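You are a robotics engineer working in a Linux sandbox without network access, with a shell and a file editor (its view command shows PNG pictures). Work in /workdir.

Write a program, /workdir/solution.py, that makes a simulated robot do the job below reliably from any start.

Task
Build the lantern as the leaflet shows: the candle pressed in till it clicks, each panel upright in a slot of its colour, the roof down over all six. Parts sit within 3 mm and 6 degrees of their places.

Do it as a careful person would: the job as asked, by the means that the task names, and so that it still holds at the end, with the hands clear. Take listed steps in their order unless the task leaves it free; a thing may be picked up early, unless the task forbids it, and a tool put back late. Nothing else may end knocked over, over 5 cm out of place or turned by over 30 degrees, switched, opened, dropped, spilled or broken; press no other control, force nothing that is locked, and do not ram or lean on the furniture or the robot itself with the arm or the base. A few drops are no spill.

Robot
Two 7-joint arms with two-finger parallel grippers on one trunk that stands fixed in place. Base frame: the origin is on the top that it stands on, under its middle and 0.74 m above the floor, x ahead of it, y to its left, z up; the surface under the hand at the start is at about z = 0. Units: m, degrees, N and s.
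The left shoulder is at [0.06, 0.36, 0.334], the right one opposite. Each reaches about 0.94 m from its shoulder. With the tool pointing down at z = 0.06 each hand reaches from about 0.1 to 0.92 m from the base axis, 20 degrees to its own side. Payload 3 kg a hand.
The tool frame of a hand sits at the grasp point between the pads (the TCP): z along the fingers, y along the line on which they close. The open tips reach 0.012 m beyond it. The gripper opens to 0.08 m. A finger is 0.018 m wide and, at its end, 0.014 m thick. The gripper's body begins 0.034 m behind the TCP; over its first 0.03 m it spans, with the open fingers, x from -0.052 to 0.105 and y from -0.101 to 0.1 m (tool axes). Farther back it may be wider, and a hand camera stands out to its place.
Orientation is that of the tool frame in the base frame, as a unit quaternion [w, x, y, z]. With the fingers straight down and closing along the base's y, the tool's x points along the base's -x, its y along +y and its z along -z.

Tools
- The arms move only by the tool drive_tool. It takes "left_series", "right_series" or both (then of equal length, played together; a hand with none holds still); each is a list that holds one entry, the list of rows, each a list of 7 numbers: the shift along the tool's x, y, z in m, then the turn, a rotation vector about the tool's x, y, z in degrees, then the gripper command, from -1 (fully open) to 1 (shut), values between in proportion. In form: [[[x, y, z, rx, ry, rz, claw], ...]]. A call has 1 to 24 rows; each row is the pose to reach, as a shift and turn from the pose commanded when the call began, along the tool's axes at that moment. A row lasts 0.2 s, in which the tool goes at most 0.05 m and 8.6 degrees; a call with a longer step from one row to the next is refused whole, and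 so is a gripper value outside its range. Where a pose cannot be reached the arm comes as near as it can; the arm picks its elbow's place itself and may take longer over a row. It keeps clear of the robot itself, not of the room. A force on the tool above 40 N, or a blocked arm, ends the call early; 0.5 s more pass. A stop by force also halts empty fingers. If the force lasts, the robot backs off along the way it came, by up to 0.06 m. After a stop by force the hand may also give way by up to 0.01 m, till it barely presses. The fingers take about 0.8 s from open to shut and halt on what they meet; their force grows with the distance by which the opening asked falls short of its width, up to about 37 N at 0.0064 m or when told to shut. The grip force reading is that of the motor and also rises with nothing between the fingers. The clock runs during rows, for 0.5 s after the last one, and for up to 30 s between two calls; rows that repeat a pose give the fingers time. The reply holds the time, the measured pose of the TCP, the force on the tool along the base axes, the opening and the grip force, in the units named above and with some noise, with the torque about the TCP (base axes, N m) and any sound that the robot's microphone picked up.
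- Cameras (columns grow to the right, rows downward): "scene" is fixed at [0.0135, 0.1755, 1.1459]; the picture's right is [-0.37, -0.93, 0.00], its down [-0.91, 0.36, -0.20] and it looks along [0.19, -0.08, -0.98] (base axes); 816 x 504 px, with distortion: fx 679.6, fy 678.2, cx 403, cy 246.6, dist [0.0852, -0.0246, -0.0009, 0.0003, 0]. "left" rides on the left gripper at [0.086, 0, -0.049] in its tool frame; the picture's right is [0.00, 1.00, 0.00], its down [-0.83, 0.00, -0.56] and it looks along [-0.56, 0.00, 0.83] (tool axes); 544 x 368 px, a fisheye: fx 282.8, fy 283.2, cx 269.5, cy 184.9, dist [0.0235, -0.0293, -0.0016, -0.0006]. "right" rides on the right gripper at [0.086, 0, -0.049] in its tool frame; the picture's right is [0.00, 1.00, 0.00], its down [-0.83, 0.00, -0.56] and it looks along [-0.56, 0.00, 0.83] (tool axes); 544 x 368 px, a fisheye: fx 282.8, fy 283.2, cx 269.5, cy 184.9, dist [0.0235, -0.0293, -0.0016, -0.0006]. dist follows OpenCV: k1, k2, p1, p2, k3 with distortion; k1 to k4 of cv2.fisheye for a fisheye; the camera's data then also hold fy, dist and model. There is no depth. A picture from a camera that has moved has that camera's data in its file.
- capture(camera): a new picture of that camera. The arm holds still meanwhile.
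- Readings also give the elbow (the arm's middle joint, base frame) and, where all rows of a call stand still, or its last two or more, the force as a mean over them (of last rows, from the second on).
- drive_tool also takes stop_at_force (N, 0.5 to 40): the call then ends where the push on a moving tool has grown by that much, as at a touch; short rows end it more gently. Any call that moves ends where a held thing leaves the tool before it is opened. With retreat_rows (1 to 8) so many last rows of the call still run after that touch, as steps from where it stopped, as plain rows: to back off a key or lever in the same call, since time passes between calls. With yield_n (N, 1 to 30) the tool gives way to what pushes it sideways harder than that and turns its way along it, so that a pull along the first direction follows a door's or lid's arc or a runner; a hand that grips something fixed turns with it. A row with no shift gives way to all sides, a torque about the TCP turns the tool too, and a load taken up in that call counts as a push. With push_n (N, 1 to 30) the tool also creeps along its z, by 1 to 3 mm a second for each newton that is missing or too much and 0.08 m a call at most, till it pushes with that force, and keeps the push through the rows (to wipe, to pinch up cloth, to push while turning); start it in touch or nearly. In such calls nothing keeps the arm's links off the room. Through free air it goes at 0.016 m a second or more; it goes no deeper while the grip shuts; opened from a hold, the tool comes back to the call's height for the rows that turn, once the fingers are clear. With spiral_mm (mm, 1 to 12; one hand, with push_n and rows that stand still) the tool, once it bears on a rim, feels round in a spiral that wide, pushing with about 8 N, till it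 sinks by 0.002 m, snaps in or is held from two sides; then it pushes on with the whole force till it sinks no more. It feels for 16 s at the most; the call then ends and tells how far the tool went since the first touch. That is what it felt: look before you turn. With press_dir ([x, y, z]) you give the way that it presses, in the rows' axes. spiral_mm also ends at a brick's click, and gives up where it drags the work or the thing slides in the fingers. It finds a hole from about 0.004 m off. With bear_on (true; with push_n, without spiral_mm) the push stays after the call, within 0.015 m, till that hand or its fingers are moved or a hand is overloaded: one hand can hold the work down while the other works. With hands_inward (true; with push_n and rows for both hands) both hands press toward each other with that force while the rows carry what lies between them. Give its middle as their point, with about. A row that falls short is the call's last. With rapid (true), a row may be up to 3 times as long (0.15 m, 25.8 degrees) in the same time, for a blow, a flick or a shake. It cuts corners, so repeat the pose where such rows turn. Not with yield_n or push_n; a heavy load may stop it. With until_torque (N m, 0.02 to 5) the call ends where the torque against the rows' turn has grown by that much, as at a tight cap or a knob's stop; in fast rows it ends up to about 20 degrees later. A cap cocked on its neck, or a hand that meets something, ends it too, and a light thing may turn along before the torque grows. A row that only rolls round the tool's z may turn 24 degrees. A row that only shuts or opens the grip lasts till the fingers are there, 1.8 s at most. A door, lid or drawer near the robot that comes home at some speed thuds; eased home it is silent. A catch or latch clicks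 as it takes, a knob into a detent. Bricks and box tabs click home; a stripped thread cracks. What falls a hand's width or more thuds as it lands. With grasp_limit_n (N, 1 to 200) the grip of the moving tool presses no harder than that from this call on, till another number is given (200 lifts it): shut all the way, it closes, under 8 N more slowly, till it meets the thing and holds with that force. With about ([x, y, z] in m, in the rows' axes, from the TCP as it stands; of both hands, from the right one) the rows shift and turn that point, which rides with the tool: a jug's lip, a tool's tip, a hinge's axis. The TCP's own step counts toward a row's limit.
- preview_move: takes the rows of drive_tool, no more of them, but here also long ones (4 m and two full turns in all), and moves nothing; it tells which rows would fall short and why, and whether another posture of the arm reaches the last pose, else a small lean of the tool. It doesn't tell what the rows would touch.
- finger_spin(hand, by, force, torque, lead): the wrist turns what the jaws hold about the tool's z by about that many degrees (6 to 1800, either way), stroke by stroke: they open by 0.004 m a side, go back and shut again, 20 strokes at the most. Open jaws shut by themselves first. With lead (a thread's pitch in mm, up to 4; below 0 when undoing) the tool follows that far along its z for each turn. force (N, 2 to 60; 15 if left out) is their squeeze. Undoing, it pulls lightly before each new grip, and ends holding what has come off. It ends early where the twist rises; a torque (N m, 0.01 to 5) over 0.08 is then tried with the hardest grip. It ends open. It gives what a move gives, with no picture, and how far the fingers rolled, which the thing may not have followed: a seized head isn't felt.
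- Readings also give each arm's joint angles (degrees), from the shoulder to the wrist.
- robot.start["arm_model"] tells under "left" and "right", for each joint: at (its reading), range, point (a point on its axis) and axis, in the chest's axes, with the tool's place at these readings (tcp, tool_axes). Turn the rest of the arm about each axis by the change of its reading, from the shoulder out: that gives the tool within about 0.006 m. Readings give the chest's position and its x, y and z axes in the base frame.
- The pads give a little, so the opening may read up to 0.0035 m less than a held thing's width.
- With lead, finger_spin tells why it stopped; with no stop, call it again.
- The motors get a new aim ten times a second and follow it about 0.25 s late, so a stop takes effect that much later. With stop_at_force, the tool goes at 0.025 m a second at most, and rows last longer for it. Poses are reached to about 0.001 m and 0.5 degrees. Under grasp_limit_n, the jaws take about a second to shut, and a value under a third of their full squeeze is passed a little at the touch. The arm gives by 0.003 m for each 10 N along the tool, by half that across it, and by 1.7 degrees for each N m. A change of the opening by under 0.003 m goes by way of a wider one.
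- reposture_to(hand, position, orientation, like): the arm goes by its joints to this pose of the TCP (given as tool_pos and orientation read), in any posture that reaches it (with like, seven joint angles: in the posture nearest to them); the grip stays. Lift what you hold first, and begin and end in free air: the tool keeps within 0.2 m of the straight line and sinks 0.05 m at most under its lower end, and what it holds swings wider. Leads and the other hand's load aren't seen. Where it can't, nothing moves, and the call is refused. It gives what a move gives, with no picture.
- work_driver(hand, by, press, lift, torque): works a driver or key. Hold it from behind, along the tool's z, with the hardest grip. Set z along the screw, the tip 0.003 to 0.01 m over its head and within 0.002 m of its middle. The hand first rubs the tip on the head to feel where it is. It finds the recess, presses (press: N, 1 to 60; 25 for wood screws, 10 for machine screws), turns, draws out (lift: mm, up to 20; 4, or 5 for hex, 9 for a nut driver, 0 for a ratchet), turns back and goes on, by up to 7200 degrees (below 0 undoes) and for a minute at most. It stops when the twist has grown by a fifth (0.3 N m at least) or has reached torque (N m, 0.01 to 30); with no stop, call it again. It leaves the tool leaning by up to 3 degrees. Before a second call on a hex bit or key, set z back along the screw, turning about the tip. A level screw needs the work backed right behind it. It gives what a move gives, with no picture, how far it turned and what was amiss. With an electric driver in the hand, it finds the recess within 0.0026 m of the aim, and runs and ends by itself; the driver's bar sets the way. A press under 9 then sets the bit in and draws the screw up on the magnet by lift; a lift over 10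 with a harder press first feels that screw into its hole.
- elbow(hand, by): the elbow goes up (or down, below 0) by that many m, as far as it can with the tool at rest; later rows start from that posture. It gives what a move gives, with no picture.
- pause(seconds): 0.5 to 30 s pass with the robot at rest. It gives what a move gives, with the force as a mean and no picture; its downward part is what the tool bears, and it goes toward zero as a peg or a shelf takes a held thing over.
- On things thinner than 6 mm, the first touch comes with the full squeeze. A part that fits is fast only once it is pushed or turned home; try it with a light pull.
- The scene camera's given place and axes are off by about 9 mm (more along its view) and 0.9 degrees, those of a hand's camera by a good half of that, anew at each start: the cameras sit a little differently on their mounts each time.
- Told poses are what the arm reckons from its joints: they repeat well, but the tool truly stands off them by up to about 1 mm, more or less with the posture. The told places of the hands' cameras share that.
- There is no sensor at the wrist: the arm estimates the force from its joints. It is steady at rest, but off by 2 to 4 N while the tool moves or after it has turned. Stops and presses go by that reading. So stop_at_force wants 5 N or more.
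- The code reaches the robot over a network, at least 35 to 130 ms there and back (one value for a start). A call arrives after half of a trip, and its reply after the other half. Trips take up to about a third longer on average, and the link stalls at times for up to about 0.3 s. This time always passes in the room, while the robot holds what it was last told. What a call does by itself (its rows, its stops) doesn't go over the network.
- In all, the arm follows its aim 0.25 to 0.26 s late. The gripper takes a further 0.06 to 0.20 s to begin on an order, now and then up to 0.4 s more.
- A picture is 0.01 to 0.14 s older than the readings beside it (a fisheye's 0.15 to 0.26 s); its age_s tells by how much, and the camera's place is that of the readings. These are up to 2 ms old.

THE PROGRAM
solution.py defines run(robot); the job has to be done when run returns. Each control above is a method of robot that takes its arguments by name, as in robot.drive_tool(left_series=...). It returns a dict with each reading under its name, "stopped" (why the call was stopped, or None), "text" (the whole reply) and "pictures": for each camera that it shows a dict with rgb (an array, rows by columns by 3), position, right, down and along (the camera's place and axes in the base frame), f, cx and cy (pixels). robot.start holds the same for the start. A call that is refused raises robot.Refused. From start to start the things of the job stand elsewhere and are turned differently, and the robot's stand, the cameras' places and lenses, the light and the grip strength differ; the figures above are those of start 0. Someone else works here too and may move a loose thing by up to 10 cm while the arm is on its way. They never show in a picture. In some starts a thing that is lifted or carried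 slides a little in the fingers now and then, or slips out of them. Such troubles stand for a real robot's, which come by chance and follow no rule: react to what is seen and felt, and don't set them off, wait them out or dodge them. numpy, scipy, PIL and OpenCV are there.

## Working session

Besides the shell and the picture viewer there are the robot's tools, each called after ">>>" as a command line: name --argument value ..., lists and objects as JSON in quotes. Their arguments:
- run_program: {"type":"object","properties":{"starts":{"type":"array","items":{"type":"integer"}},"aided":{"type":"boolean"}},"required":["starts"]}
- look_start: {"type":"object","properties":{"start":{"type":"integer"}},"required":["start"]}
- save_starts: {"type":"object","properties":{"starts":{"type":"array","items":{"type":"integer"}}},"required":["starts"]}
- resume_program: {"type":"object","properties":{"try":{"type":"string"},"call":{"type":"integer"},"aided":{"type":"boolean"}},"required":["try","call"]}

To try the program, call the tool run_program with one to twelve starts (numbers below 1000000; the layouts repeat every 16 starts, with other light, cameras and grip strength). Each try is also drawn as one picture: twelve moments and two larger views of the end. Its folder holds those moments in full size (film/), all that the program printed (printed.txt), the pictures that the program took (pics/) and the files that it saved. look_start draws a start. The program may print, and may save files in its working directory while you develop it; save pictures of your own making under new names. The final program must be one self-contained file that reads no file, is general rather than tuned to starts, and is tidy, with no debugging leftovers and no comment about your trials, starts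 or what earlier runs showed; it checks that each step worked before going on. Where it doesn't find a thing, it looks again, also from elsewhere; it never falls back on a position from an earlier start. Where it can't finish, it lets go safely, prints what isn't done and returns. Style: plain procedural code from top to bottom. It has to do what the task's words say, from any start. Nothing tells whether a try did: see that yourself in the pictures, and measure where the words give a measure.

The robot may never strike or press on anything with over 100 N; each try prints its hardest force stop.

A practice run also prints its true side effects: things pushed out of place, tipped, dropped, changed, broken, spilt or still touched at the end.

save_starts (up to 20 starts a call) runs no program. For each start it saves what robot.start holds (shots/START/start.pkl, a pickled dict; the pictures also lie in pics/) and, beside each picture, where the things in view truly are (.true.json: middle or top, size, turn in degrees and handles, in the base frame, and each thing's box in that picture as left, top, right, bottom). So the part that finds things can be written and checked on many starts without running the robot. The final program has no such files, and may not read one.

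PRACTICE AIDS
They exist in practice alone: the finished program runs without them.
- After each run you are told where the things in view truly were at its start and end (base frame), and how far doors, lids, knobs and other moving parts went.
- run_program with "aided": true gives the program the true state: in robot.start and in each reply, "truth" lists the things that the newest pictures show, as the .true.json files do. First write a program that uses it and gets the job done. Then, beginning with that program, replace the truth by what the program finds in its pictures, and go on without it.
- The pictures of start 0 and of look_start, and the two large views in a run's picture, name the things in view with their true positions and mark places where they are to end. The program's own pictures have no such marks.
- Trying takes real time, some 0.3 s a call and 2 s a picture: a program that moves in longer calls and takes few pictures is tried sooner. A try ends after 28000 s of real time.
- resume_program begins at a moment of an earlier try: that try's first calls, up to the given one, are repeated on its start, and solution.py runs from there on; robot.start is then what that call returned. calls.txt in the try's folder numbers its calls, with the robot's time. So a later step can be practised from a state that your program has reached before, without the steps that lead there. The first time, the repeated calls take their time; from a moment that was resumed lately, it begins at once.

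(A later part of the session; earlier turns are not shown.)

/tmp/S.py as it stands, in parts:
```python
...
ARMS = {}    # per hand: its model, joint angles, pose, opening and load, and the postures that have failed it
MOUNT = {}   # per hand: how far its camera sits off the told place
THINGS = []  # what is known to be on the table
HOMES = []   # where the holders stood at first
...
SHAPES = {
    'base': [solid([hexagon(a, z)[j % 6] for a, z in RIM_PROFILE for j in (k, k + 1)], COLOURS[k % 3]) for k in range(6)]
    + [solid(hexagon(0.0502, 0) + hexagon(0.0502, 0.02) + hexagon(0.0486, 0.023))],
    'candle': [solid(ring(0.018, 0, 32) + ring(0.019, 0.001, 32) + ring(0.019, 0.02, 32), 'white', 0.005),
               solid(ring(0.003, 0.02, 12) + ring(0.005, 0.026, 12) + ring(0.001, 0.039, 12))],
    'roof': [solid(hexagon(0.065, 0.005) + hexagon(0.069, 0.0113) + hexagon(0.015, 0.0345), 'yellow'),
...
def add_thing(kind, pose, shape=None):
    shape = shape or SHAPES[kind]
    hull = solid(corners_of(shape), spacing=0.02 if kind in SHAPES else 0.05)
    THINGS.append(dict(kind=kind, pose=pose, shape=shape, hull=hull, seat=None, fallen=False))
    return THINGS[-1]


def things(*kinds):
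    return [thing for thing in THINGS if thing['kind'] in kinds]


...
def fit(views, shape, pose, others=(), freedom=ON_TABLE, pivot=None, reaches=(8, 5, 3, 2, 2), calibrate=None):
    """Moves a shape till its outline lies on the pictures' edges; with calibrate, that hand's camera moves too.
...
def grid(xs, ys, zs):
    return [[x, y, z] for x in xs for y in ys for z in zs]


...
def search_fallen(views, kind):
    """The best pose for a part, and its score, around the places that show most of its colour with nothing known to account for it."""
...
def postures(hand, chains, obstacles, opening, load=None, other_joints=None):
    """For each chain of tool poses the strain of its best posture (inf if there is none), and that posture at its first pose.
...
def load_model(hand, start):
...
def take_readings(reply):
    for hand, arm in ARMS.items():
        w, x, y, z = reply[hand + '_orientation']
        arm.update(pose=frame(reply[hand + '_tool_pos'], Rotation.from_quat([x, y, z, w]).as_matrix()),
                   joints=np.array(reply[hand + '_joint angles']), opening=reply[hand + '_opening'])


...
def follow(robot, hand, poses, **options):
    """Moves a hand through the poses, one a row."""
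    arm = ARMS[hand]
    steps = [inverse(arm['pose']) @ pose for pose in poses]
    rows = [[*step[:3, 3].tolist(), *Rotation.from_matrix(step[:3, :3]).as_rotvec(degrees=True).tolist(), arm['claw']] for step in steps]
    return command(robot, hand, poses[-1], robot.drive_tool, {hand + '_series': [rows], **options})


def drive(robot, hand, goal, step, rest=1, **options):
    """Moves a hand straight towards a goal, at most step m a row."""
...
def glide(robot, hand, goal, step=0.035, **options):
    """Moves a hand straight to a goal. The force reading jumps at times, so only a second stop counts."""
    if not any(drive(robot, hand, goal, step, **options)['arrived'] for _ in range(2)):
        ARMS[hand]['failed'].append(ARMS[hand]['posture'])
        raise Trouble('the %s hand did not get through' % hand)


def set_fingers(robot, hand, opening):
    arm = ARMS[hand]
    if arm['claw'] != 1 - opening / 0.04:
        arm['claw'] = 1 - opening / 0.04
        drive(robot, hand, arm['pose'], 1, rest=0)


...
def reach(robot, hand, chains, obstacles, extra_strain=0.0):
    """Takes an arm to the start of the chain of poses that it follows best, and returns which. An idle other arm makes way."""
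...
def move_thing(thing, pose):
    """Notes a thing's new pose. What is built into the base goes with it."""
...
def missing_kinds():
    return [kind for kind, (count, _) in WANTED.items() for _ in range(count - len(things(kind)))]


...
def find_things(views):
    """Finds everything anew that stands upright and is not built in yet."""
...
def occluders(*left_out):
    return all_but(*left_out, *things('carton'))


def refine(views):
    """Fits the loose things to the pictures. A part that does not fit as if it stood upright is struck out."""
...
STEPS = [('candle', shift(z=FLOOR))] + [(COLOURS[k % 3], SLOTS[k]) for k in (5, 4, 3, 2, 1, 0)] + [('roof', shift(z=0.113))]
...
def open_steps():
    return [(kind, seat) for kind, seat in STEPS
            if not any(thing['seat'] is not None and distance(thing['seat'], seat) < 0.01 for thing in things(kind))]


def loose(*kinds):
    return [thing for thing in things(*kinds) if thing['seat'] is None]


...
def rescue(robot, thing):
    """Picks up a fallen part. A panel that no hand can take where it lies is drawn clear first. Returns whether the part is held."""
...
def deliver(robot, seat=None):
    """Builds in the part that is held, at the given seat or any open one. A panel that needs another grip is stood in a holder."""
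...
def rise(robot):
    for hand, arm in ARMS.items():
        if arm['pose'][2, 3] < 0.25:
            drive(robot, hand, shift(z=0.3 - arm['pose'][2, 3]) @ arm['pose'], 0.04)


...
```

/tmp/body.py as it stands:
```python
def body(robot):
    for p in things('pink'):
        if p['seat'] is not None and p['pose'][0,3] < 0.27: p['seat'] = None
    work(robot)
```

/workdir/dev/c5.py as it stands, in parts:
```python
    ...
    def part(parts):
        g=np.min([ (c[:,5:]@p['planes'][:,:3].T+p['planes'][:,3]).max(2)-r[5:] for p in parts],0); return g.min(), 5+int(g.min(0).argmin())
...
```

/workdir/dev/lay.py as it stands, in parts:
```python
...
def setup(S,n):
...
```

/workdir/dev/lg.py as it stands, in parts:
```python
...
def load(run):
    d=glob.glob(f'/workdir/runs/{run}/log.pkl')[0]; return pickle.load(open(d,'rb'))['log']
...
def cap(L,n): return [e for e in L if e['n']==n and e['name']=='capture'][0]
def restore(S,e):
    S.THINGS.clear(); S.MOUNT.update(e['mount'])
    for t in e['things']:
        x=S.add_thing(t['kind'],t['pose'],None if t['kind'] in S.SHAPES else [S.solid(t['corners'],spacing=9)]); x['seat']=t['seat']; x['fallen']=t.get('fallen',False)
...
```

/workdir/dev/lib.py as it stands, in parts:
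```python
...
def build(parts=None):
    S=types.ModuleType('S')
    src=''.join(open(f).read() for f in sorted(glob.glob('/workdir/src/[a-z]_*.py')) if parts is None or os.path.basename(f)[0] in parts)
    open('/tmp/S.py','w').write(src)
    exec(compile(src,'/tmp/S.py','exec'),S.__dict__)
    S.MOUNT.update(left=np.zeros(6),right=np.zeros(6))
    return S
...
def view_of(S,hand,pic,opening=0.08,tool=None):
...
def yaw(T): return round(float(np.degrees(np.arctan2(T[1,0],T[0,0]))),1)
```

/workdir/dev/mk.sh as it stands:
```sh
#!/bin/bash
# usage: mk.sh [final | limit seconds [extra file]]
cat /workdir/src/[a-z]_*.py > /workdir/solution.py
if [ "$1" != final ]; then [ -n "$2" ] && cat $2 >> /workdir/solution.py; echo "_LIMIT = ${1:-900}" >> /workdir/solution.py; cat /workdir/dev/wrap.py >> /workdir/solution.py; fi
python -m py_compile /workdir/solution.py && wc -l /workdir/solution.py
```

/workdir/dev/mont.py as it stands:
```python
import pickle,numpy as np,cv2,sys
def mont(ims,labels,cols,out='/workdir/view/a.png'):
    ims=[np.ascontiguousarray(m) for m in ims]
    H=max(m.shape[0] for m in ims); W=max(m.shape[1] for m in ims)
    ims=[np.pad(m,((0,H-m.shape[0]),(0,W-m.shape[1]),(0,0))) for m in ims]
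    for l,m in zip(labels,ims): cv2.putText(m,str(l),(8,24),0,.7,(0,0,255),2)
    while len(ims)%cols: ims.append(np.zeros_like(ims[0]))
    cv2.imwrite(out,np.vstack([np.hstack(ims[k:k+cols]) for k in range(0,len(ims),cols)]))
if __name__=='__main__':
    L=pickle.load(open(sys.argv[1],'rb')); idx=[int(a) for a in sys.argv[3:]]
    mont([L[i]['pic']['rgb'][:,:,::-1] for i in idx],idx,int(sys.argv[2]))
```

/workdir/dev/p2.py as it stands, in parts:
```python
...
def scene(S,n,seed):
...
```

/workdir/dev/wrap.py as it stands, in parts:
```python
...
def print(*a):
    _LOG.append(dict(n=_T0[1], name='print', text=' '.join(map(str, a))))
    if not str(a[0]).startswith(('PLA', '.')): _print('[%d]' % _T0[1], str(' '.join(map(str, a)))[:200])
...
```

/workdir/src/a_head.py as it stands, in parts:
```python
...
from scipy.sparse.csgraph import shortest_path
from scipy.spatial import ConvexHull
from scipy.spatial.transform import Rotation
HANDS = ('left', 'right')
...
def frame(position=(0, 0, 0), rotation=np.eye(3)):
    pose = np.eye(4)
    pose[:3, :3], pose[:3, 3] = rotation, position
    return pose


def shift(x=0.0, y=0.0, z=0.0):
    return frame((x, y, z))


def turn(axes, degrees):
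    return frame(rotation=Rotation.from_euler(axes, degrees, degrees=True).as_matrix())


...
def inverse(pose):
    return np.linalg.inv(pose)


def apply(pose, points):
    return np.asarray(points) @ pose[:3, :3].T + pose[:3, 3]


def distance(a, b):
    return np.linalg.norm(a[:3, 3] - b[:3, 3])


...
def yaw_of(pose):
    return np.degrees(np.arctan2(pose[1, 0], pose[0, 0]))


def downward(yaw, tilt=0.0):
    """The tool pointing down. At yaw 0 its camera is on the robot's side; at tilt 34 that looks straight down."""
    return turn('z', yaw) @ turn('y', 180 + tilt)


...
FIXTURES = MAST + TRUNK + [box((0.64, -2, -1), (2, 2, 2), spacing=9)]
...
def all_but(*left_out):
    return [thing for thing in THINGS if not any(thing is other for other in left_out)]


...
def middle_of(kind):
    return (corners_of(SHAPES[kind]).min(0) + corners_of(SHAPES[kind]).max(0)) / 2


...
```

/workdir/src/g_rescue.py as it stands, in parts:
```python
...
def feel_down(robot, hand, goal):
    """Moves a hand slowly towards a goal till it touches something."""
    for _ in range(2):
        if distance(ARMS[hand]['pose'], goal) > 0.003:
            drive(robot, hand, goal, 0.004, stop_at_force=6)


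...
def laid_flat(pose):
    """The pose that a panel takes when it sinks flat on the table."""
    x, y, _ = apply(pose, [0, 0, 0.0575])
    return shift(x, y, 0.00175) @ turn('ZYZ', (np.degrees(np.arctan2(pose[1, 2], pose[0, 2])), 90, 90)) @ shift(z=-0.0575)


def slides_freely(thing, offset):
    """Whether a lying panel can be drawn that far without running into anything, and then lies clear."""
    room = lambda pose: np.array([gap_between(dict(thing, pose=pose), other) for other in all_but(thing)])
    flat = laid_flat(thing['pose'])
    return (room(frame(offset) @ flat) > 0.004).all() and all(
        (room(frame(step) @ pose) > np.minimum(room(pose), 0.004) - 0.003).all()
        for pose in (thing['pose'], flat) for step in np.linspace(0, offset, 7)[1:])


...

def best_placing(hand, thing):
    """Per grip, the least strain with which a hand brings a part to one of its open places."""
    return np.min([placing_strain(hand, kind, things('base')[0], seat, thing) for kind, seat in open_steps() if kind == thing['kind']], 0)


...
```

```bash
cd /workdir/dev; cat lg.py an.py res.py b6.py x6.py; python lg.py 036_start141 200 290 | grep -i -E "print|PLAN|fit" | head -60
```

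```text
from lib import *
def load(run):
    d=glob.glob(f'/workdir/runs/{run}/log.pkl')[0]; return pickle.load(open(d,'rb'))['log']
def vw(S,e):
    pic=dict(e['pic'],rgb=cv2.imdecode(e['jpg'],1)); h=e['args']['camera']; a=e['arms'][h]
    S.MOUNT.update(e['mount']); v=S.make_view(h,pic,a['pose'],a['opening']); v['tool']=a['pose']; v['arm']=a; v['e']=e
    return v
def cap(L,n): return [e for e in L if e['n']==n and e['name']=='capture'][0]
def restore(S,e):
    S.THINGS.clear(); S.MOUNT.update(e['mount'])
    for t in e['things']:
        x=S.add_thing(t['kind'],t['pose'],None if t['kind'] in S.SHAPES else [S.solid(t['corners'],spacing=9)]); x['seat']=t['seat']; x['fallen']=t.get('fallen',False)
def show(L,a=0,b=9999,moves=True):
    for e in L:
        if not a<=e['n']<=b: continue
        if e['name']=='print': print(e['n'],'   >>',e['text'])
        elif e['name']=='fit':
            d=np.linalg.inv(e['before'])@e['pose']; from scipy.spatial.transform import Rotation as R
            print(e['n'],'   fit',e['kind'],(e['pose'][:3,3]*1e3).round(1),yaw(e['pose']),'d',(d[:3,3]*1e3).round(1),R.from_matrix(d[:3,:3]).as_rotvec(degrees=True).round(1),e['shares'].round(2))
        elif 'refused' in e: print(e['n'],e['name'],'REFUSED',e['refused'])
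        elif e['name']=='capture':
            if moves: print(e['n'],'capture',e['args']['camera'])
        elif moves or e['odd'] or e['reply']['stopped']:
            r=e['reply']; h=e['args'].get('hand') or ('left' if 'left_series' in e['args'] else 'right')
            print(e['n'],e['name'][:5],h[0],r[h+'_tool_pos'],'F',r[h+'_ft_force'],'op',r[h+'_opening'],'t',r['clock'],r['stopped'] or '',' | '.join(e['odd'])[:220])
if __name__=='__main__':
    L=load(sys.argv[1]); a=sys.argv[2:]
    if a and a[0]=='pics':
        S=build('ab'); ns=list(map(int,a[2:])); mont([cv2.imdecode(cap(L,n)['jpg'],1)[:,:,::-1] for n in ns],ns,int(a[1]))
    elif a: show(L,int(a[0]),int(a[1]))
    else: show(L,moves=False)
# anomalies in runs: python an.py glob
from lg import *
from scipy.spatial.transform import Rotation as R
for d in sorted(glob.glob(f'/workdir/runs/{sys.argv[1]}*/log.pkl')):
    r=d.split('/')[-2]; L=load(r); out=[]; held=[]
    for e in L:
        if e['name']=='fit' and len(e['shares'])==1 and e['kind']:
            dd=np.linalg.inv(e['before'])@e['pose']; mid=np.array([0,0,.1 if e['kind'][0] in('pink','green','orange') else 0,1]); m=((dd@mid)-mid)[:3]*1e3
            if np.linalg.norm(m)>4.5 or e['shares'][0]<0.42: out.append(f"{e['n']}:{e['kind'][0]} {m[:2].round(0)} {e['shares'][0]:.2f}")
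        if e['name']=='print':
            t=e['text']
            if t.startswith('.held'): held.append(t.split()[1][0]); 
            elif t.startswith('PLAN') and t.split()[1] in('candle','roof','pink','green','orange'): held.append(' ')
            elif not t.startswith('PLACED'): out.append(f"{e['n']}>>{t[:70]}")
    print(r,''.join(held)); print('    ',' | '.join(out))
# usage: res.py RUN CAPTURE body.py [limit]  -> solution.py that restores the program's state at that capture and runs body(robot)
from lg import *
import base64,subprocess
L=load(sys.argv[1]); n=int(sys.argv[2]); e=cap(L,n)
blob=base64.b64encode(pickle.dumps(dict(arms=e['arms'],mount=e['mount'],things=e['things']))).decode()
open('/tmp/extra.py','w').write('''

def _restore(robot):
    import base64, pickle
    s = pickle.loads(base64.b64decode(%r))
    THINGS.clear(); MOUNT.update(s['mount']); ARMS.update(s['arms'])
    for t in s['things']:
        x = add_thing(t['kind'], t['pose'], None if t['kind'] in SHAPES else [solid(t['corners'], spacing=9)])
        x.update({k: v for k, v in t.items() if k != 'corners'})
    for a in ARMS.values():
        if a['load']:
            x = min(things(a['load']['kind']), key=lambda t: distance(t['pose'], a['pose'] @ a['load']['in_hand']))
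            x.update(in_hand=a['load']['in_hand'], width=a['load']['width']); x['grip'] = a['load'].get('grip'); x['grip'] = min(grips_for(x['kind'])[0], key=lambda g: angle(g, inverse(x['in_hand']))) if x['grip'] is None else x['grip']; a['load'] = x
''' % blob + open(sys.argv[3]).read() + '''
def run(robot):
    _restore(robot); body(robot)
''')
subprocess.run(['./mk.sh',sys.argv[4] if len(sys.argv)>4 else '800','/tmp/extra.py'])
def body(robot):
    HOMES[:] = [h['pose'] for h in things('holder')]
    print('done', work(robot))
    rise(robot)

_take = take
_DROP = {}
def take(robot, hand, thing, later_strain):
    _take(robot, hand, thing, later_strain)
    if not _DROP:
        rng = np.random.default_rng(int(abs(MOUNT['left'][0]) * 1e9))
        _DROP.update(rng=rng, left=int(rng.integers(_DROP_RANGE[0], _DROP_RANGE[1] + 1)) + 1)
    _DROP['left'] -= 1
    if _DROP['left'] == 0:
        rng, arm = _DROP['rng'], ARMS[hand]
        t = rng.uniform(0, 0.8)
        d = t * (things('base')[0]['pose'][:2, 3] - arm['pose'][:2, 3]); d *= min(1, 0.17 / (np.linalg.norm(d) + 1e-9))
        goal = shift(*d, 0.02 * t) @ arm['pose'] @ turn('y', rng.uniform(-8, 8)) @ turn('x', rng.uniform(-8, 8)) @ turn('z', t * rng.uniform(-40, 40))
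        rel = inverse(arm['pose']) @ goal
        whole = np.r_[rel[:3, 3], Rotation.from_matrix(rel[:3, :3]).as_rotvec(degrees=True)]
        claw = 1 - (thing['width'] + 0.006) / 0.04
        rows = [[*(whole * k / 8).tolist(), 1 if k < 6 else claw] for k in range(1, 9)] + [[*whole.tolist(), claw]] * 3
        take_readings(robot.drive_tool(**{hand + '_series': [rows]}))
        print('forced drop', thing['kind'], round(t, 2), arm['pose'][:3, 3].round(3))
        drive(robot, hand, arm['pose'], 1, rest=0)
        drive(robot, hand, arm['pose'], 1, rest=2)
_DROP_RANGE = (1, 6)
201    fit ['green'] [387.6 155.1   6. ] 103.0 d [-1.3  2.   0. ] [ 0.1 -0.   0.4] [0.72]
259    fit ['base'] [ 347.7 -194.     0. ] 96.8 d [-1.9  0.5  0. ] [0.  0.  0.8] [0.   0.75 0.77 0.72 0.61 0.74 0.72 0.81 0.75 0.73 0.59 0.72]
259    fit ['roof'] [ 216.7 -393.3   -0. ] 27.0 d [-2.7 -2.2 -0. ] [ 0.  0. -3.] [0.   0.94 0.99 1.   1.   1.   0.   0.97 0.96 1.   0.99 0.99]
259    fit ['holder'] [269.2 142.9   0. ] 91.3 d [-3.  3.  0.] [-0.   0.  -1.7] [0.64 0.56 0.54 0.61 0.54 0.54 0.54 0.51 0.56 0.5  0.57 0.53]
259    fit ['holder'] [406.5  72.8   0. ] 102.8 d [-1.3 -0.1  0. ] [ 0.  -0.  -2.2] [0.56 0.51 0.54 0.41 0.47 0.48 0.62 0.55 0.55 0.49 0.57 0.47]
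259    >> PLAN examine green [0.454 0.054 0.005]
273    fit ['green'] [454.2  54.3   2.6] -78.6 d [-0.1  0.7  1.2] [-0.5  0.6  3.6] [1. 1. 1.]
273    >> PLAN pick green right [-0.    -0.01   0.015] 0.054
282    fit ['green'] [455.1  53.9   2.6] -78.6 d [ 0.6 -0.   0.8] [-0.  0. -0.] [1.]
```

```bash
cd /workdir/dev; cat n1.py; sed -n '225,246p' ../runs/035_start133/calls.txt; head -3 ../runs/035_start133/calls.txt; cat ../runs/035_start133/pics/241_right.json; ls ../runs/035_start133/pics | head -40
```

```text
from lib import *
S=build()
d='/workdir/runs/035_start130'
caps=[l.split() for l in open(d+'/calls.txt')]; ns=[int(c[0]) for c in caps if c[3]=='capture']
files=dict(zip(ns,[f for f in sorted(glob.glob(d+'/pics/*.png')) if not os.path.basename(f).startswith('000')]))
def V(n,op=.08):
    f=files[n]; p=json.load(open(f[:-3]+'json')); p['rgb']=cv2.imread(f)[:,:,::-1].copy(); return view_of(S,'left' if 'left' in f else 'right',p,op)
if __name__=='__main__':
    print([(n,files[n][-8]) for n in ns[:14]])
    B=S.shift(.247,-.003)@S.turn('z',-104)
    rs=[n for n in ns[:12] if 'right' in files[n]]
    for off in (0,60,120):
        S.MOUNT['right']=np.zeros(6)
        P,sh=S.fit([V(n) for n in rs],S.SHAPES['base'],B@S.turn('z',off),reaches=(20,14,10,7,5,3,2,2),calibrate='right'); print(off,P[:3,3],yaw(P),sh,S.MOUNT['right'])
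        if sh.mean()>.55: break
    for n in (111,119,217,225,427,435):
        v=V(n,.0034 if n in(111,217,427) else .016); T=v['tool']; r=S.inverse(P)@T
        print(n,v['hand'],'tool',T[:3,3].round(4),'z',T[:3,2],'in base: r',np.hypot(*r[:2,3]).round(4),'ang',np.degrees(np.arctan2(r[1,3],r[0,3])).round(1),'yaw',yaw(r))
    print([l for l in open(d+'/calls.txt')][214:226])
225 392.4 s reposture_to
226 393.9 s reposture_to
227 395.0 s pause
228 395.0 s capture
229 396.6 s reposture_to
230 397.7 s pause
231 397.7 s capture
232 411.6 s reposture_to
233 412.6 s pause
234 412.7 s capture
235 416.6 s reposture_to
236 417.7 s pause
237 417.8 s capture
238 420.4 s reposture_to
239 422.3 s reposture_to
240 423.3 s pause
241 423.4 s capture
242 430.1 s drive_tool
243 433.5 s reposture_to
244 435.5 s reposture_to
245 437.6 s reposture_to
246 439.6 s reposture_to
1 1.9 s reposture_to
2 3.9 s reposture_to
3 5.6 s reposture_to
000_left.json
000_left.png
000_right.json
000_right.png
000_scene.json
000_scene.png
006_left.json
006_left.png
011_left.json
011_left.png
014_left.json
014_left.png
021_right.json
021_right.png
026_right.json
026_right.png
030_right.json
030_right.png
034_right.json
034_right.png
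039_right.json
039_right.png
044_right.json
044_right.png
052_left.json
052_left.png
056_left.json
056_left.png
062_left.json
062_left.png
070_left.json
070_left.png
084_left.json
084_left.png
105_right.json
105_right.png
114_right.json
114_right.png
122_right.json
122_right.pngcat: ../runs/035_start133/pics/241_right.json: No such file or directory
```

>>> save_starts --starts '[133]'

```text
shots/133: start.pkl, pics/000_scene.true.json, pics/000_right.true.json, pics/000_left.true.json
```

```bash
cd /workdir/dev; cat > n2.py <<'EOF'
# rebuilds the program's state at call 240 of 035_start133 and stores it as a log
from lib import *
import lay
S=build()
d='/workdir/runs/035_start133'
caps=[l.split() for l in open(d+'/calls.txt')]; ns=[int(c[0]) for c in caps if c[3]=='capture']
files=dict(zip(ns,[f for f in sorted(glob.glob(d+'/pics/*.png')) if not os.path.basename(f).startswith('000')]))
def V(n,op=.08):
    f=files[n]; p=json.load(open(f[:-3]+'json')); p['rgb']=cv2.imread(f)[:,:,::-1].copy(); return view_of(S,'left' if 'left' in f else 'right',p,op)
lay.setup(S,5); s=pickle.load(open('/workdir/shots/133/start.pkl','rb'))
for h in S.HANDS: S.ARMS[h]=dict(model=S.load_model(h,s),claw=-1.0,load=None,posture=np.zeros(7),failed=[])
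base=S.things('base')[0]
for h in S.HANDS:
    P,sh=S.fit([V(n) for n in ns[:12] if h in files[n]],S.SHAPES['base'],base['pose'],reaches=(20,14,10,7,5,3,2,2),calibrate=h); print(h,P[:3,3],yaw(P),sh,S.MOUNT[h])
vs=[V(n) for n in (228,231,234,237,241)]
base['pose']=S.fit(vs,base['shape'],P)[0]
S.things('candle')[0].update(seat=S.STEPS[0][1])
S.THINGS[:]=[t for t in S.THINGS if t['kind'] not in S.COLOURS]
for kind,seat in S.STEPS[1:7]:
    pose,sh=S.fit(vs,S.SHAPES[kind],base['pose']@seat,freedom=np.full(6,1e-5),reaches=(2,)); print(kind,(base['pose']@seat)[:2,3],sh)
    if sh.mean()>.3: S.add_thing(kind,pose)['seat']=seat
S.move_thing(base,base['pose'])
S.find_things([V(n) for n in ns if 190<n<232]); S.refine(vs+[V(n) for n in ns if 190<n<232])
print(S.missing_kinds())
pose,score=S.search_fallen(vs[2:],'orange'); pose,sh=S.fit(vs[2:],S.SHAPES['orange'],pose,S.occluders(),S.FREE,reaches=(6,4,3,2,2)); print(score,sh)
S.add_thing('orange',pose)['fallen']=True
for t in S.THINGS: print(t['kind'],t['pose'][:3,3],yaw(t['pose']),t['seat'] is not None,t['fallen'])
e=dict(n=241,name='capture',arms=S.ARMS,mount=dict(S.MOUNT),things=[dict(kind=t['kind'],pose=t['pose'],seat=t['seat'],fallen=t['fallen'],corners=t['hull']['corners']) for t in S.THINGS])
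pickle.dump(dict(log=[e]),open(d+'/log.pkl','wb'))
EOF
python n2.py
```

```text
left [ 0.295 -0.193 -0.   ] -87.4 [0.748 0.801 0.779 0.635 0.691 0.7  ] [ 0.001 -0.001  0.002  0.002  0.003  0.003]
right [ 0.294 -0.193 -0.   ] -87.3 [0.728 0.615 0.833 0.65  0.715 0.635] [ 0.001  0.002  0.005  0.006  0.004 -0.011]
orange [ 0.271 -0.24 ] [0.102 0.068 0.045 0.    0.04 ]
pink [ 0.243 -0.196] [0.102 0.008 0.    0.035 0.   ]
green [ 0.267 -0.15 ] [0.    0.    0.018 0.    0.   ]
orange [ 0.319 -0.147] [0.763 0.627 0.602 0.481 0.627]
pink [ 0.347 -0.191] [0.475 0.466 0.22  0.47  0.372]
green [ 0.323 -0.237] [0.381 0.508 0.33  0.37  0.   ]
['orange']
0.9917151900927084 [1.    0.949 0.729]
candle [ 0.295 -0.193  0.006] -87.3 True False
orange [ 0.319 -0.147  0.006] 152.7 True False
pink [ 0.347 -0.191  0.006] 92.7 True False
green [ 0.323 -0.237  0.006] 32.7 True False
leaflet [ 0.46 -0.21  0.  ] 2.0 False False
base [ 0.295 -0.193  0.   ] -87.3 False False
roof [ 0.29  -0.431 -0.   ] 0.2 False False
holder [ 0.369  0.095 -0.   ] 75.6 False False
holder [ 0.167  0.126 -0.   ] 80.6 False False
green [0.167 0.125 0.006] 80.9 False False
pink [0.153 0.041 0.006] 80.7 False False
carton [0. 0. 0.] 0.0 False False
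carton [0. 0. 0.] 0.0 False False
orange [ 0.404 -0.048  0.002] 7.8 False True
```

```bash
cd /workdir; python - <<'EOF'
import re
p='src/g_rescue.py'; s=open(p).read()
a=s.index('def slides_freely'); b=s.index('def best_placing')
new='''def drawing_paths(thing, most_turn):
    """The paths on which a lying panel can be drawn and turned without running into anything, the shortest first.

    Each is a list of moves from where it lies. It has to draw away from what it touches or leans on."""
    flat = laid_flat(thing['pose'])
    middle = shift(*apply(flat, [0, 0, 0.0575])[:2], 0.012)
    rim = apply(inverse(middle) @ shift(z=0.01) @ flat, grid((-0.027, 0.027), [0], np.linspace(0, 0.115, 12)) + grid((-0.009, 0.009), [0], (0, 0.115)))
    move = lambda cell: middle @ shift(*0.01 * cell[:2]) @ turn('z', 6 * cell[2]) @ inverse(middle)
    places, free, clear = np.array(grid(range(-24, 25), range(-24, 25), [0])), [], []
    walls = [other['hull']['planes'] @ inverse(other['pose']) @ middle for other in all_but(thing)] + [part['planes'] @ middle for part in FIXTURES]
    gaps = lambda points: np.array([(points @ planes[:, :3].T + planes[:, 3]).max(-1).min(-1) for planes in walls]).T
    for step in range(-most_turn // 6, most_turn // 6 + 1):
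        cells, room = places + [0, 0, step], gaps(apply(turn('z', 6 * step), rim) + 0.01 * places[:, None])
        passable = (room > np.minimum(0.004, gaps(rim) - 0.003 + 0.0015 * np.linalg.norm(cells, axis=1, keepdims=True))).all(1)
        free, clear = free + list(cells[passable]), clear + list(room[passable].min(1) > 0.004)
    free, tree = np.array(free), KDTree(free)
    length, before = shortest_path(tree.sparse_distance_matrix(tree, 2.3), indices=tree.query([0, 0, 0])[1], return_predecessors=True)
    for end in np.argsort(length):
        if length[end] < 30 and clear[end] and not (free[end] % [2, 2, 4]).any():
            nodes = [end]
            while before[nodes[0]] >= 0:
                nodes.insert(0, before[nodes[0]])
            cells = np.array([np.interp(np.linspace(0, length[end], 25), length[nodes], column) for column in free[nodes].T]).T
            yield lambda cells=cells: [move(cell) for cell in cells], move(cells[-1])


def draw_along(robot, thing, path, opening, yaws):
    """Presses the fingertips on a lying panel's middle and draws it along a path. Returns whether a hand could."""
    middle, tilts = frame(apply(thing['pose'], middle_of(thing['kind']))), (0, 20, -20, 35, -35)
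    tools = [middle @ downward(yaw_of(laid_flat(thing['pose'])) + yaw, tilt) @ shift(z=-0.022) for tilt in tilts for yaw in yaws]
    ways = [[shift(z=0.14) @ tool] + [move @ tool for move in path[::4]] for tool in tools]
    leaning = np.repeat(np.abs(tilts) / 10, len(yaws))
    strains = {hand: (postures(hand, ways, all_but(thing), opening)[0] + leaning).min() for hand in HANDS}
    hand = min(HANDS, key=strains.get)
    if np.isinf(strains[hand]):
        return False
    set_fingers(robot, hand, opening)
    tool = tools[reach(robot, hand, ways, all_but(thing), leaning)]
    glide(robot, hand, tool, stop_at_force=10)
    feel_down(robot, hand, shift(z=-0.02) @ tool)
    start = ARMS[hand]['pose']
    follow(robot, hand, [move @ start for move in path[1:]], push_n=7, press_dir=(-start[2, :3]).tolist())
    drive(robot, hand, shift(z=0.15) @ ARMS[hand]['pose'], 0.03)
    thing['pose'] = path[-1] @ laid_flat(thing['pose'])
    return True


def draw_clear(robot, thing, placing):
    """Draws a lying panel to a place where it can be taken; to turn it on the way, the fingers are spread. Returns whether there was a way."""
    flat, manners = laid_flat(thing['pose']), [(0, 0, range(0, 360, 30)), (120, 0.07, (0, 15, 165, 180, 195, 345))]
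    for most_turn, opening, yaws in manners[:1 + (abs(thing['pose'][2, 1]) > 0.995)]:
        options = []
        for rank, (path, end) in enumerate(drawing_paths(thing, most_turn)):
            options += [(option[0] + 60 * distance(end @ flat, flat), path) for option in rescue_options(thing, end @ flat, placing)[:1]]
            if len(options) > 25:
                break
        if any(draw_along(robot, thing, path(), opening, yaws) for _, path in sorted(options, key=lambda option: option[0])):
            return True
    return False


'''
s=s[:a]+new+s[b:]
open(p,'w').write(s)
p='src/a_head.py'; s=open(p).read()
s=s.replace('from scipy.spatial import ConvexHull','from scipy.spatial import ConvexHull, KDTree')
open(p,'w').write(s)
EOF
cd dev; cat > p3.py <<'EOF'
from p2 import *
S=build(); S.set_fingers=found
cases=[tuple(map(int,l.split()[:2])) for l in open('/tmp/p2_old.txt') if ' %s ['%sys.argv[1] in l][int(sys.argv[2])::int(sys.argv[3])]
da=S.draw_along; ro=S.rescue_options; info={}
def draw_along(robot,thing,path,opening,yaws):
    info['tries']+=1; info['last']=(opening,round(S.distance(path[-1]@thing['pose'],thing['pose']),2),round(S.yaw_of(path[-1]))); return da(robot,thing,path,opening,yaws)
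def rescue_options(*a):
    info['ends']+=1; r=ro(*a); info['good']+=bool(r); return r
S.draw_along=draw_along; S.rescue_options=rescue_options
for n,seed in cases:
    p,placing=scene(S,n,seed); t=time.time(); info.clear(); info.update(tries=0,ends=0,good=0)
    try: S.draw_clear(None,p,placing); r='none'
    except Found: r='draw'
    print(n,seed,r,S.apply(p['pose'],[0,0,.0575])[:2],round(time.time()-t),info,flush=True)
EOF
export OMP_NUM_THREADS=1 OPENBLAS_NUM_THREADS=1; (timeout 500 python p3.py none 0 2 > /tmp/a0.txt 2>&1 & timeout 500 python p3.py none 1 2 > /tmp/a1.txt 2>&1; wait); cat /tmp/a0.txt /tmp/a1.txt
```

```text
5 0 none [ 0.354 -0.108] 48 {'tries': 52, 'ends': 175, 'good': 52, 'last': (0.07, np.float64(0.18), 48)}
15 0 none [ 0.298 -0.107] 67 {'tries': 0, 'ends': 727, 'good': 0}
8 1 none [ 0.14  -0.026] 32 {'tries': 37, 'ends': 258, 'good': 37, 'last': (0.07, np.float64(0.19), 48)}
15 1 none [ 0.13  -0.244] 24 {'tries': 30, 'ends': 162, 'good': 30, 'last': (0.07, np.float64(0.15), 0)}
1 3 none [0.23  0.047] 10 {'tries': 0, 'ends': 58, 'good': 0}
9 4 none [ 0.115 -0.091] 45 {'tries': 0, 'ends': 435, 'good': 0}
1 5 none [0.18  0.248] 22 {'tries': 26, 'ends': 183, 'good': 26, 'last': (0.07, np.float64(0.2), 72)}
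9 5 none [ 0.053 -0.18 ] 8 {'tries': 0, 'ends': 36, 'good': 0}
7 0 draw [ 0.169 -0.148] 33 {'tries': 24, 'ends': 309, 'good': 35, 'last': (0.07, np.float64(0.06), -24)}
0 1 none [0.451 0.097] 29 {'tries': 31, 'ends': 151, 'good': 31, 'last': (0.07, np.float64(0.2), -24)}
14 1 none [0.16  0.053] 29 {'tries': 29, 'ends': 243, 'good': 29, 'last': (0.07, np.float64(0.12), 48)}
9 2 none [ 0.119 -0.095] 18 {'tries': 26, 'ends': 71, 'good': 26, 'last': (0.07, np.float64(0.18), -72)}
6 4 none [0.458 0.054] 33 {'tries': 33, 'ends': 172, 'good': 33, 'last': (0.07, np.float64(0.23), 24)}
0 5 none [0.315 0.14 ] 39 {'tries': 52, 'ends': 124, 'good': 52, 'last': (0.07, np.float64(0.17), -24)}
4 5 none [0.126 0.166] 17 {'tries': 4, 'ends': 190, 'good': 4, 'last': (0.07, np.float64(0.08), -96)}
2 6 none [0.188 0.244] 28 {'tries': 42, 'ends': 168, 'good': 42, 'last': (0.07, np.float64(0.07), 24)}
```

```bash
cd /workdir; python - <<'EOF'
p='src/g_rescue.py'; s=open(p).read()
a=s.index('def draw_along'); b=s.index('def best_placing')
new='''def pressing_ways(tools, path=()):
    return [[tool @ shift(z=-0.14), tool] + [move @ tool for move in path[4::4]] for tool in tools]


def draw_along(robot, hand, thing, path, tools, opening):
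    """Presses the fingertips on a lying panel and draws it along a path."""
    set_fingers(robot, hand, opening)
    tool = tools[reach(robot, hand, pressing_ways(tools, path), all_but(thing), 6 * tools[:, 2, 2])]
    glide(robot, hand, tool, stop_at_force=10)
    feel_down(robot, hand, shift(z=-0.022) @ tool)
    start = ARMS[hand]['pose']
    follow(robot, hand, [move @ start for move in path[1:]], push_n=7, press_dir=(-start[2, :3]).tolist())
    drive(robot, hand, shift(z=0.01) @ ARMS[hand]['pose'], 0.01, rest=0)
    drive(robot, hand, ARMS[hand]['pose'] @ shift(z=-0.1), 0.03)
    thing['pose'] = path[-1] @ laid_flat(thing['pose'])


def draw_clear(robot, thing, placing):
    """Draws a lying panel to a place where it can be taken; to turn it on the way, the fingers are spread. Returns whether there was a way."""
    flat, lies_flat = laid_flat(thing['pose']), abs(thing['pose'][2, 1]) > 0.995
    manners = [(0, 0, range(0, 360, 30), (0, 0.04, -0.04)[:1 + 2 * lies_flat]), (120, 0.07, (0, 15, 165, 180, 195, 345), [0])]
    for most_turn, opening, yaws, spots in manners[:1 + lies_flat]:
        tools = np.array([frame(apply(thing['pose'], [0, 0, 0.0575 + spot]) + [0, 0, 0.022]) @ downward(yaw_of(flat) + yaw, tilt)
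                          for spot in spots for tilt in (0, 20, -20, 38, -38, 55) for yaw in yaws])
        strains = lambda hand, tools, path=(): postures(hand, pressing_ways(tools, path), all_but(thing), opening)[0] + 6 * tools[:, 2, 2]
        usable = [(hand, tools[np.isfinite(strains(hand, tools))]) for hand in HANDS]
        usable, options = [(hand, tools) for hand, tools in usable if len(tools)], []
        for path, end in drawing_paths(thing, most_turn) if usable else ():
            options += [(option[0] + 60 * distance(end @ flat, flat), path) for option in rescue_options(thing, end @ flat, placing)[:1]]
            if len(options) > 25:
                break
        for _, path in sorted(options, key=lambda option: option[0]):
            strain, hand, tools = min([(strains(hand, tools, path()).min(), hand, tools) for hand, tools in usable])
            if np.isfinite(strain):
                draw_along(robot, hand, thing, path(), tools, opening)
                return True
    return False


'''
s=s[:a]+new+s[b:]
open(p,'w').write(s)
EOF
cd dev; cat > p3.py <<'EOF'
from p2 import *
S=build()
cases=[tuple(map(int,l.split()[:2])) for l in open('/tmp/p2_old.txt') if ' %s ['%sys.argv[1] in l][int(sys.argv[2])::int(sys.argv[3])]
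ro=S.rescue_options; info={}
def draw_along(robot,hand,thing,path,tools,opening):
    st=S.postures(hand,S.pressing_ways(tools,path),S.all_but(thing),opening)[0]; k=np.argmin(st+6*tools[:,2,2])
    info['use']=(hand,opening,float(round(S.distance(path[-1]@thing['pose'],thing['pose']),2)),round(S.yaw_of(path[-1])),'tilt',round(np.degrees(np.arccos(-tools[k,2,2]))),float(round(st[k],1))); raise Found
def rescue_options(*a):
    info['ends']+=1; r=ro(*a); info['good']+=bool(r); return r
S.draw_along=draw_along; S.rescue_options=rescue_options
for n,seed in cases:
    p,placing=scene(S,n,seed); t=time.time()
    for stage in range(2):
        info.clear(); info.update(ends=0,good=0)
        try: r='pick' if ro(p,p['pose'],placing) else S.draw_clear(None,p,placing) or 'none'
        except Found: r='draw'
        if r!='none': break
        for kind,seat in S.open_steps():
            c=[q for q in S.loose(kind) if q is not p]
            if c and kind!='roof': c[0].update(seat=seat,pose=S.things('base')[0]['pose']@seat)
    print(n,seed,r,stage,S.apply(p['pose'],[0,0,.0575])[:2],round(time.time()-t),info,flush=True)
EOF
export OMP_NUM_THREADS=1 OPENBLAS_NUM_THREADS=1; (timeout 560 python p3.py none 0 2 > /tmp/a0.txt 2>&1 & timeout 560 python p3.py none 1 2 > /tmp/a1.txt 2>&1; wait); cat /tmp/a0.txt /tmp/a1.txt
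```

```text
5 0 draw 0 [ 0.354 -0.108] 8 {'ends': 48, 'good': 26, 'use': ('right', 0, 0.17, 0, 'tilt', 20, 4.0)}
15 0 none 1 [ 0.298 -0.107] 141 {'ends': 727, 'good': 0}
8 1 draw 1 [ 0.14  -0.026] 10 {'ends': 50, 'good': 13, 'use': ('right', 0, 0.12, 0, 'tilt', 38, 3.2)}
15 1 none 1 [ 0.13  -0.244] 7 {'ends': 24, 'good': 4}
1 3 pick 1 [0.23  0.047] 3 {'ends': 0, 'good': 0}
9 4 none 1 [ 0.115 -0.091] 3 {'ends': 0, 'good': 0}
1 5 pick 1 [0.18  0.248] 2 {'ends': 0, 'good': 0}
9 5 none 1 [ 0.053 -0.18 ] 3 {'ends': 0, 'good': 0}
7 0 draw 0 [ 0.169 -0.148] 27 {'ends': 309, 'good': 35, 'use': ('left', 0.07, 0.06, -24, 'tilt', 20, 10.3)}
0 1 draw 0 [0.451 0.097] 4 {'ends': 20, 'good': 5, 'use': ('right', 0, 0.04, 0, 'tilt', 0, 3.8)}
14 1 pick 1 [0.16  0.053] 5 {'ends': 0, 'good': 0}
9 2 none 1 [ 0.119 -0.095] 4 {'ends': 0, 'good': 0}
6 4 draw 1 [0.458 0.054] 35 {'ends': 48, 'good': 7, 'use': ('right', 0, 0.18, 0, 'tilt', 0, 0.2)}
0 5 draw 0 [0.315 0.14 ] 6 {'ends': 38, 'good': 26, 'use': ('right', 0, 0.15, 0, 'tilt', 38, 4.2)}
4 5 none 1 [0.126 0.166] 36 {'ends': 190, 'good': 4}
2 6 draw 0 [0.188 0.244] 7 {'ends': 89, 'good': 16, 'use': ('right', 0, 0.06, 0, 'tilt', 0, 2.8)}
```

```bash
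cd /workdir/dev; cat > p4.py <<'EOF'
from lg import *
import time
S=build(); e=cap(load('035_start133'),241); restore(S,e); S.ARMS.update(e['arms'])
for h,a in S.ARMS.items(): a.update(joints=np.array([0,-25,-72,133,0,65,-45.]),opening=.08)
p=[t for t in S.THINGS if t['fallen']][0]
class Found(Exception): pass
def draw_along(robot,hand,thing,path,tools,opening):
    st=S.postures(hand,S.pressing_ways(tools,path),S.all_but(thing),opening)[0]; k=np.argmin(st+6*tools[:,2,2])
    print(hand,opening,'tilt',round(np.degrees(np.arccos(-tools[k,2,2]))),st[k])
    for m in path[::3]: print(S.apply(m@thing['pose'],[0,0,.0575])[:2],yaw(m))
    raise Found
S.draw_along=draw_along; t=time.time()
try: print(S.rescue(None,p))
except Found: pass
print(time.time()-t)
EOF
python p4.py
```

```text
right 0.07 tilt 20 3.7885761313827575
[ 0.412 -0.105] 0.0
[ 0.412 -0.1  ] 2.9
[ 0.412 -0.095] 5.7
[ 0.408 -0.091] 8.1
[ 0.404 -0.087] 10.4
[ 0.401 -0.085] 13.2
[ 0.398 -0.085] 16.8
[ 0.395 -0.085] 20.4
[ 0.392 -0.085] 24.0
22.89895510673523
```

```bash
cd /workdir/dev; sed -i "s/^_trace('draw_clear'.*/_trace('draw_along', lambda robot, hand, t, path, tools, o: 'draw %s %s %s to %s %s' % (t['kind'], hand, o, (path[-1] @ laid_flat(t['pose']))[:2, 3].round(3), round(yaw_of(path[-1] @ laid_flat(t['pose'])))))/" wrap.py; cat > b7.py <<'EOF'
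def body(robot):
    take_readings(robot.start)
    HOMES[:] = [h['pose'] for h in things('holder')]
    try:
        print('rescued', rescue(robot, [t for t in THINGS if t['fallen']][0]))
        deliver(robot)
    except Trouble as t:
        print(t)
    rise(robot)
EOF
python res.py 035_start133 241 b7.py 900
```

```text
1735 /workdir/solution.py
```

>>> resume_program --try "035_start133" --call 240

```text
start 133: the program ran to its end; ended at 588 s after 69 calls; force stops 0; side effects: none; picture: runs/038_start133/film.png
truly, at the start (base frame, m): lantern base middle [0.295, -0.192, 0.012], turned -87.0 degrees; pink panel middle [0.109, 0.056, 0.064], turned -111.0 degrees; green panel middle [0.39, 0.179, 0.064], turned -105.0 degrees; pink panel middle [0.368, 0.095, 0.064], turned -105.0 degrees; orange panel middle [0.347, 0.012, 0.064], turned -105.0 degrees; green panel middle [0.14, 0.137, 0.064], turned -111.0 degrees; lantern roof middle [0.29, -0.431, 0.034], turned -180.0 degrees; battery candle middle [0.083, -0.162, 0.02], turned 39.0 degrees; leaflet middle [0.556, -0.207, 0.133], turned -87.0 degrees; candle carton middle [0.59, 0.335, 0.035], turned -84.0 degrees; lantern kit carton middle [0.58, -0.595, 0.075], turned -94.0 degrees; panel holder middle [0.368, 0.095, 0.012], turned -105.0 degrees
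truly, at the end (base frame, m): lantern base middle [0.295, -0.193, 0.012], turned -87.0 degrees; pink panel middle [0.153, 0.042, 0.064], turned -99.0 degrees; orange panel middle [0.32, -0.146, 0.064], turned -27.0 degrees; green panel middle [0.324, -0.237, 0.064], turned -147.0 degrees; pink panel middle [0.348, -0.19, 0.064], turned -87.0 degrees; orange panel middle [0.271, -0.239, 0.064], turned -27.0 degrees; green panel middle [0.167, 0.126, 0.064], turned -99.0 degrees; lantern roof middle [0.29, -0.431, 0.034], turned -180.0 degrees; battery candle middle [0.295, -0.193, 0.026], turned 11.0 degrees; leaflet middle [0.557, -0.207, 0.133], turned -88.0 degrees; lantern kit carton middle [0.58, -0.595, 0.075], turned -94.0 degrees; cardamom box middle [0.27, -1.115, 0.01], turned -96.0 degrees; gift card carton middle [0.59, -0.945, 0.055], turned -86.0 degrees
[38] rescued True
[40] the right arm refused to move: it found no way there; nothing moved
calls 69 wall 120 began 18:18:29 built 5
```

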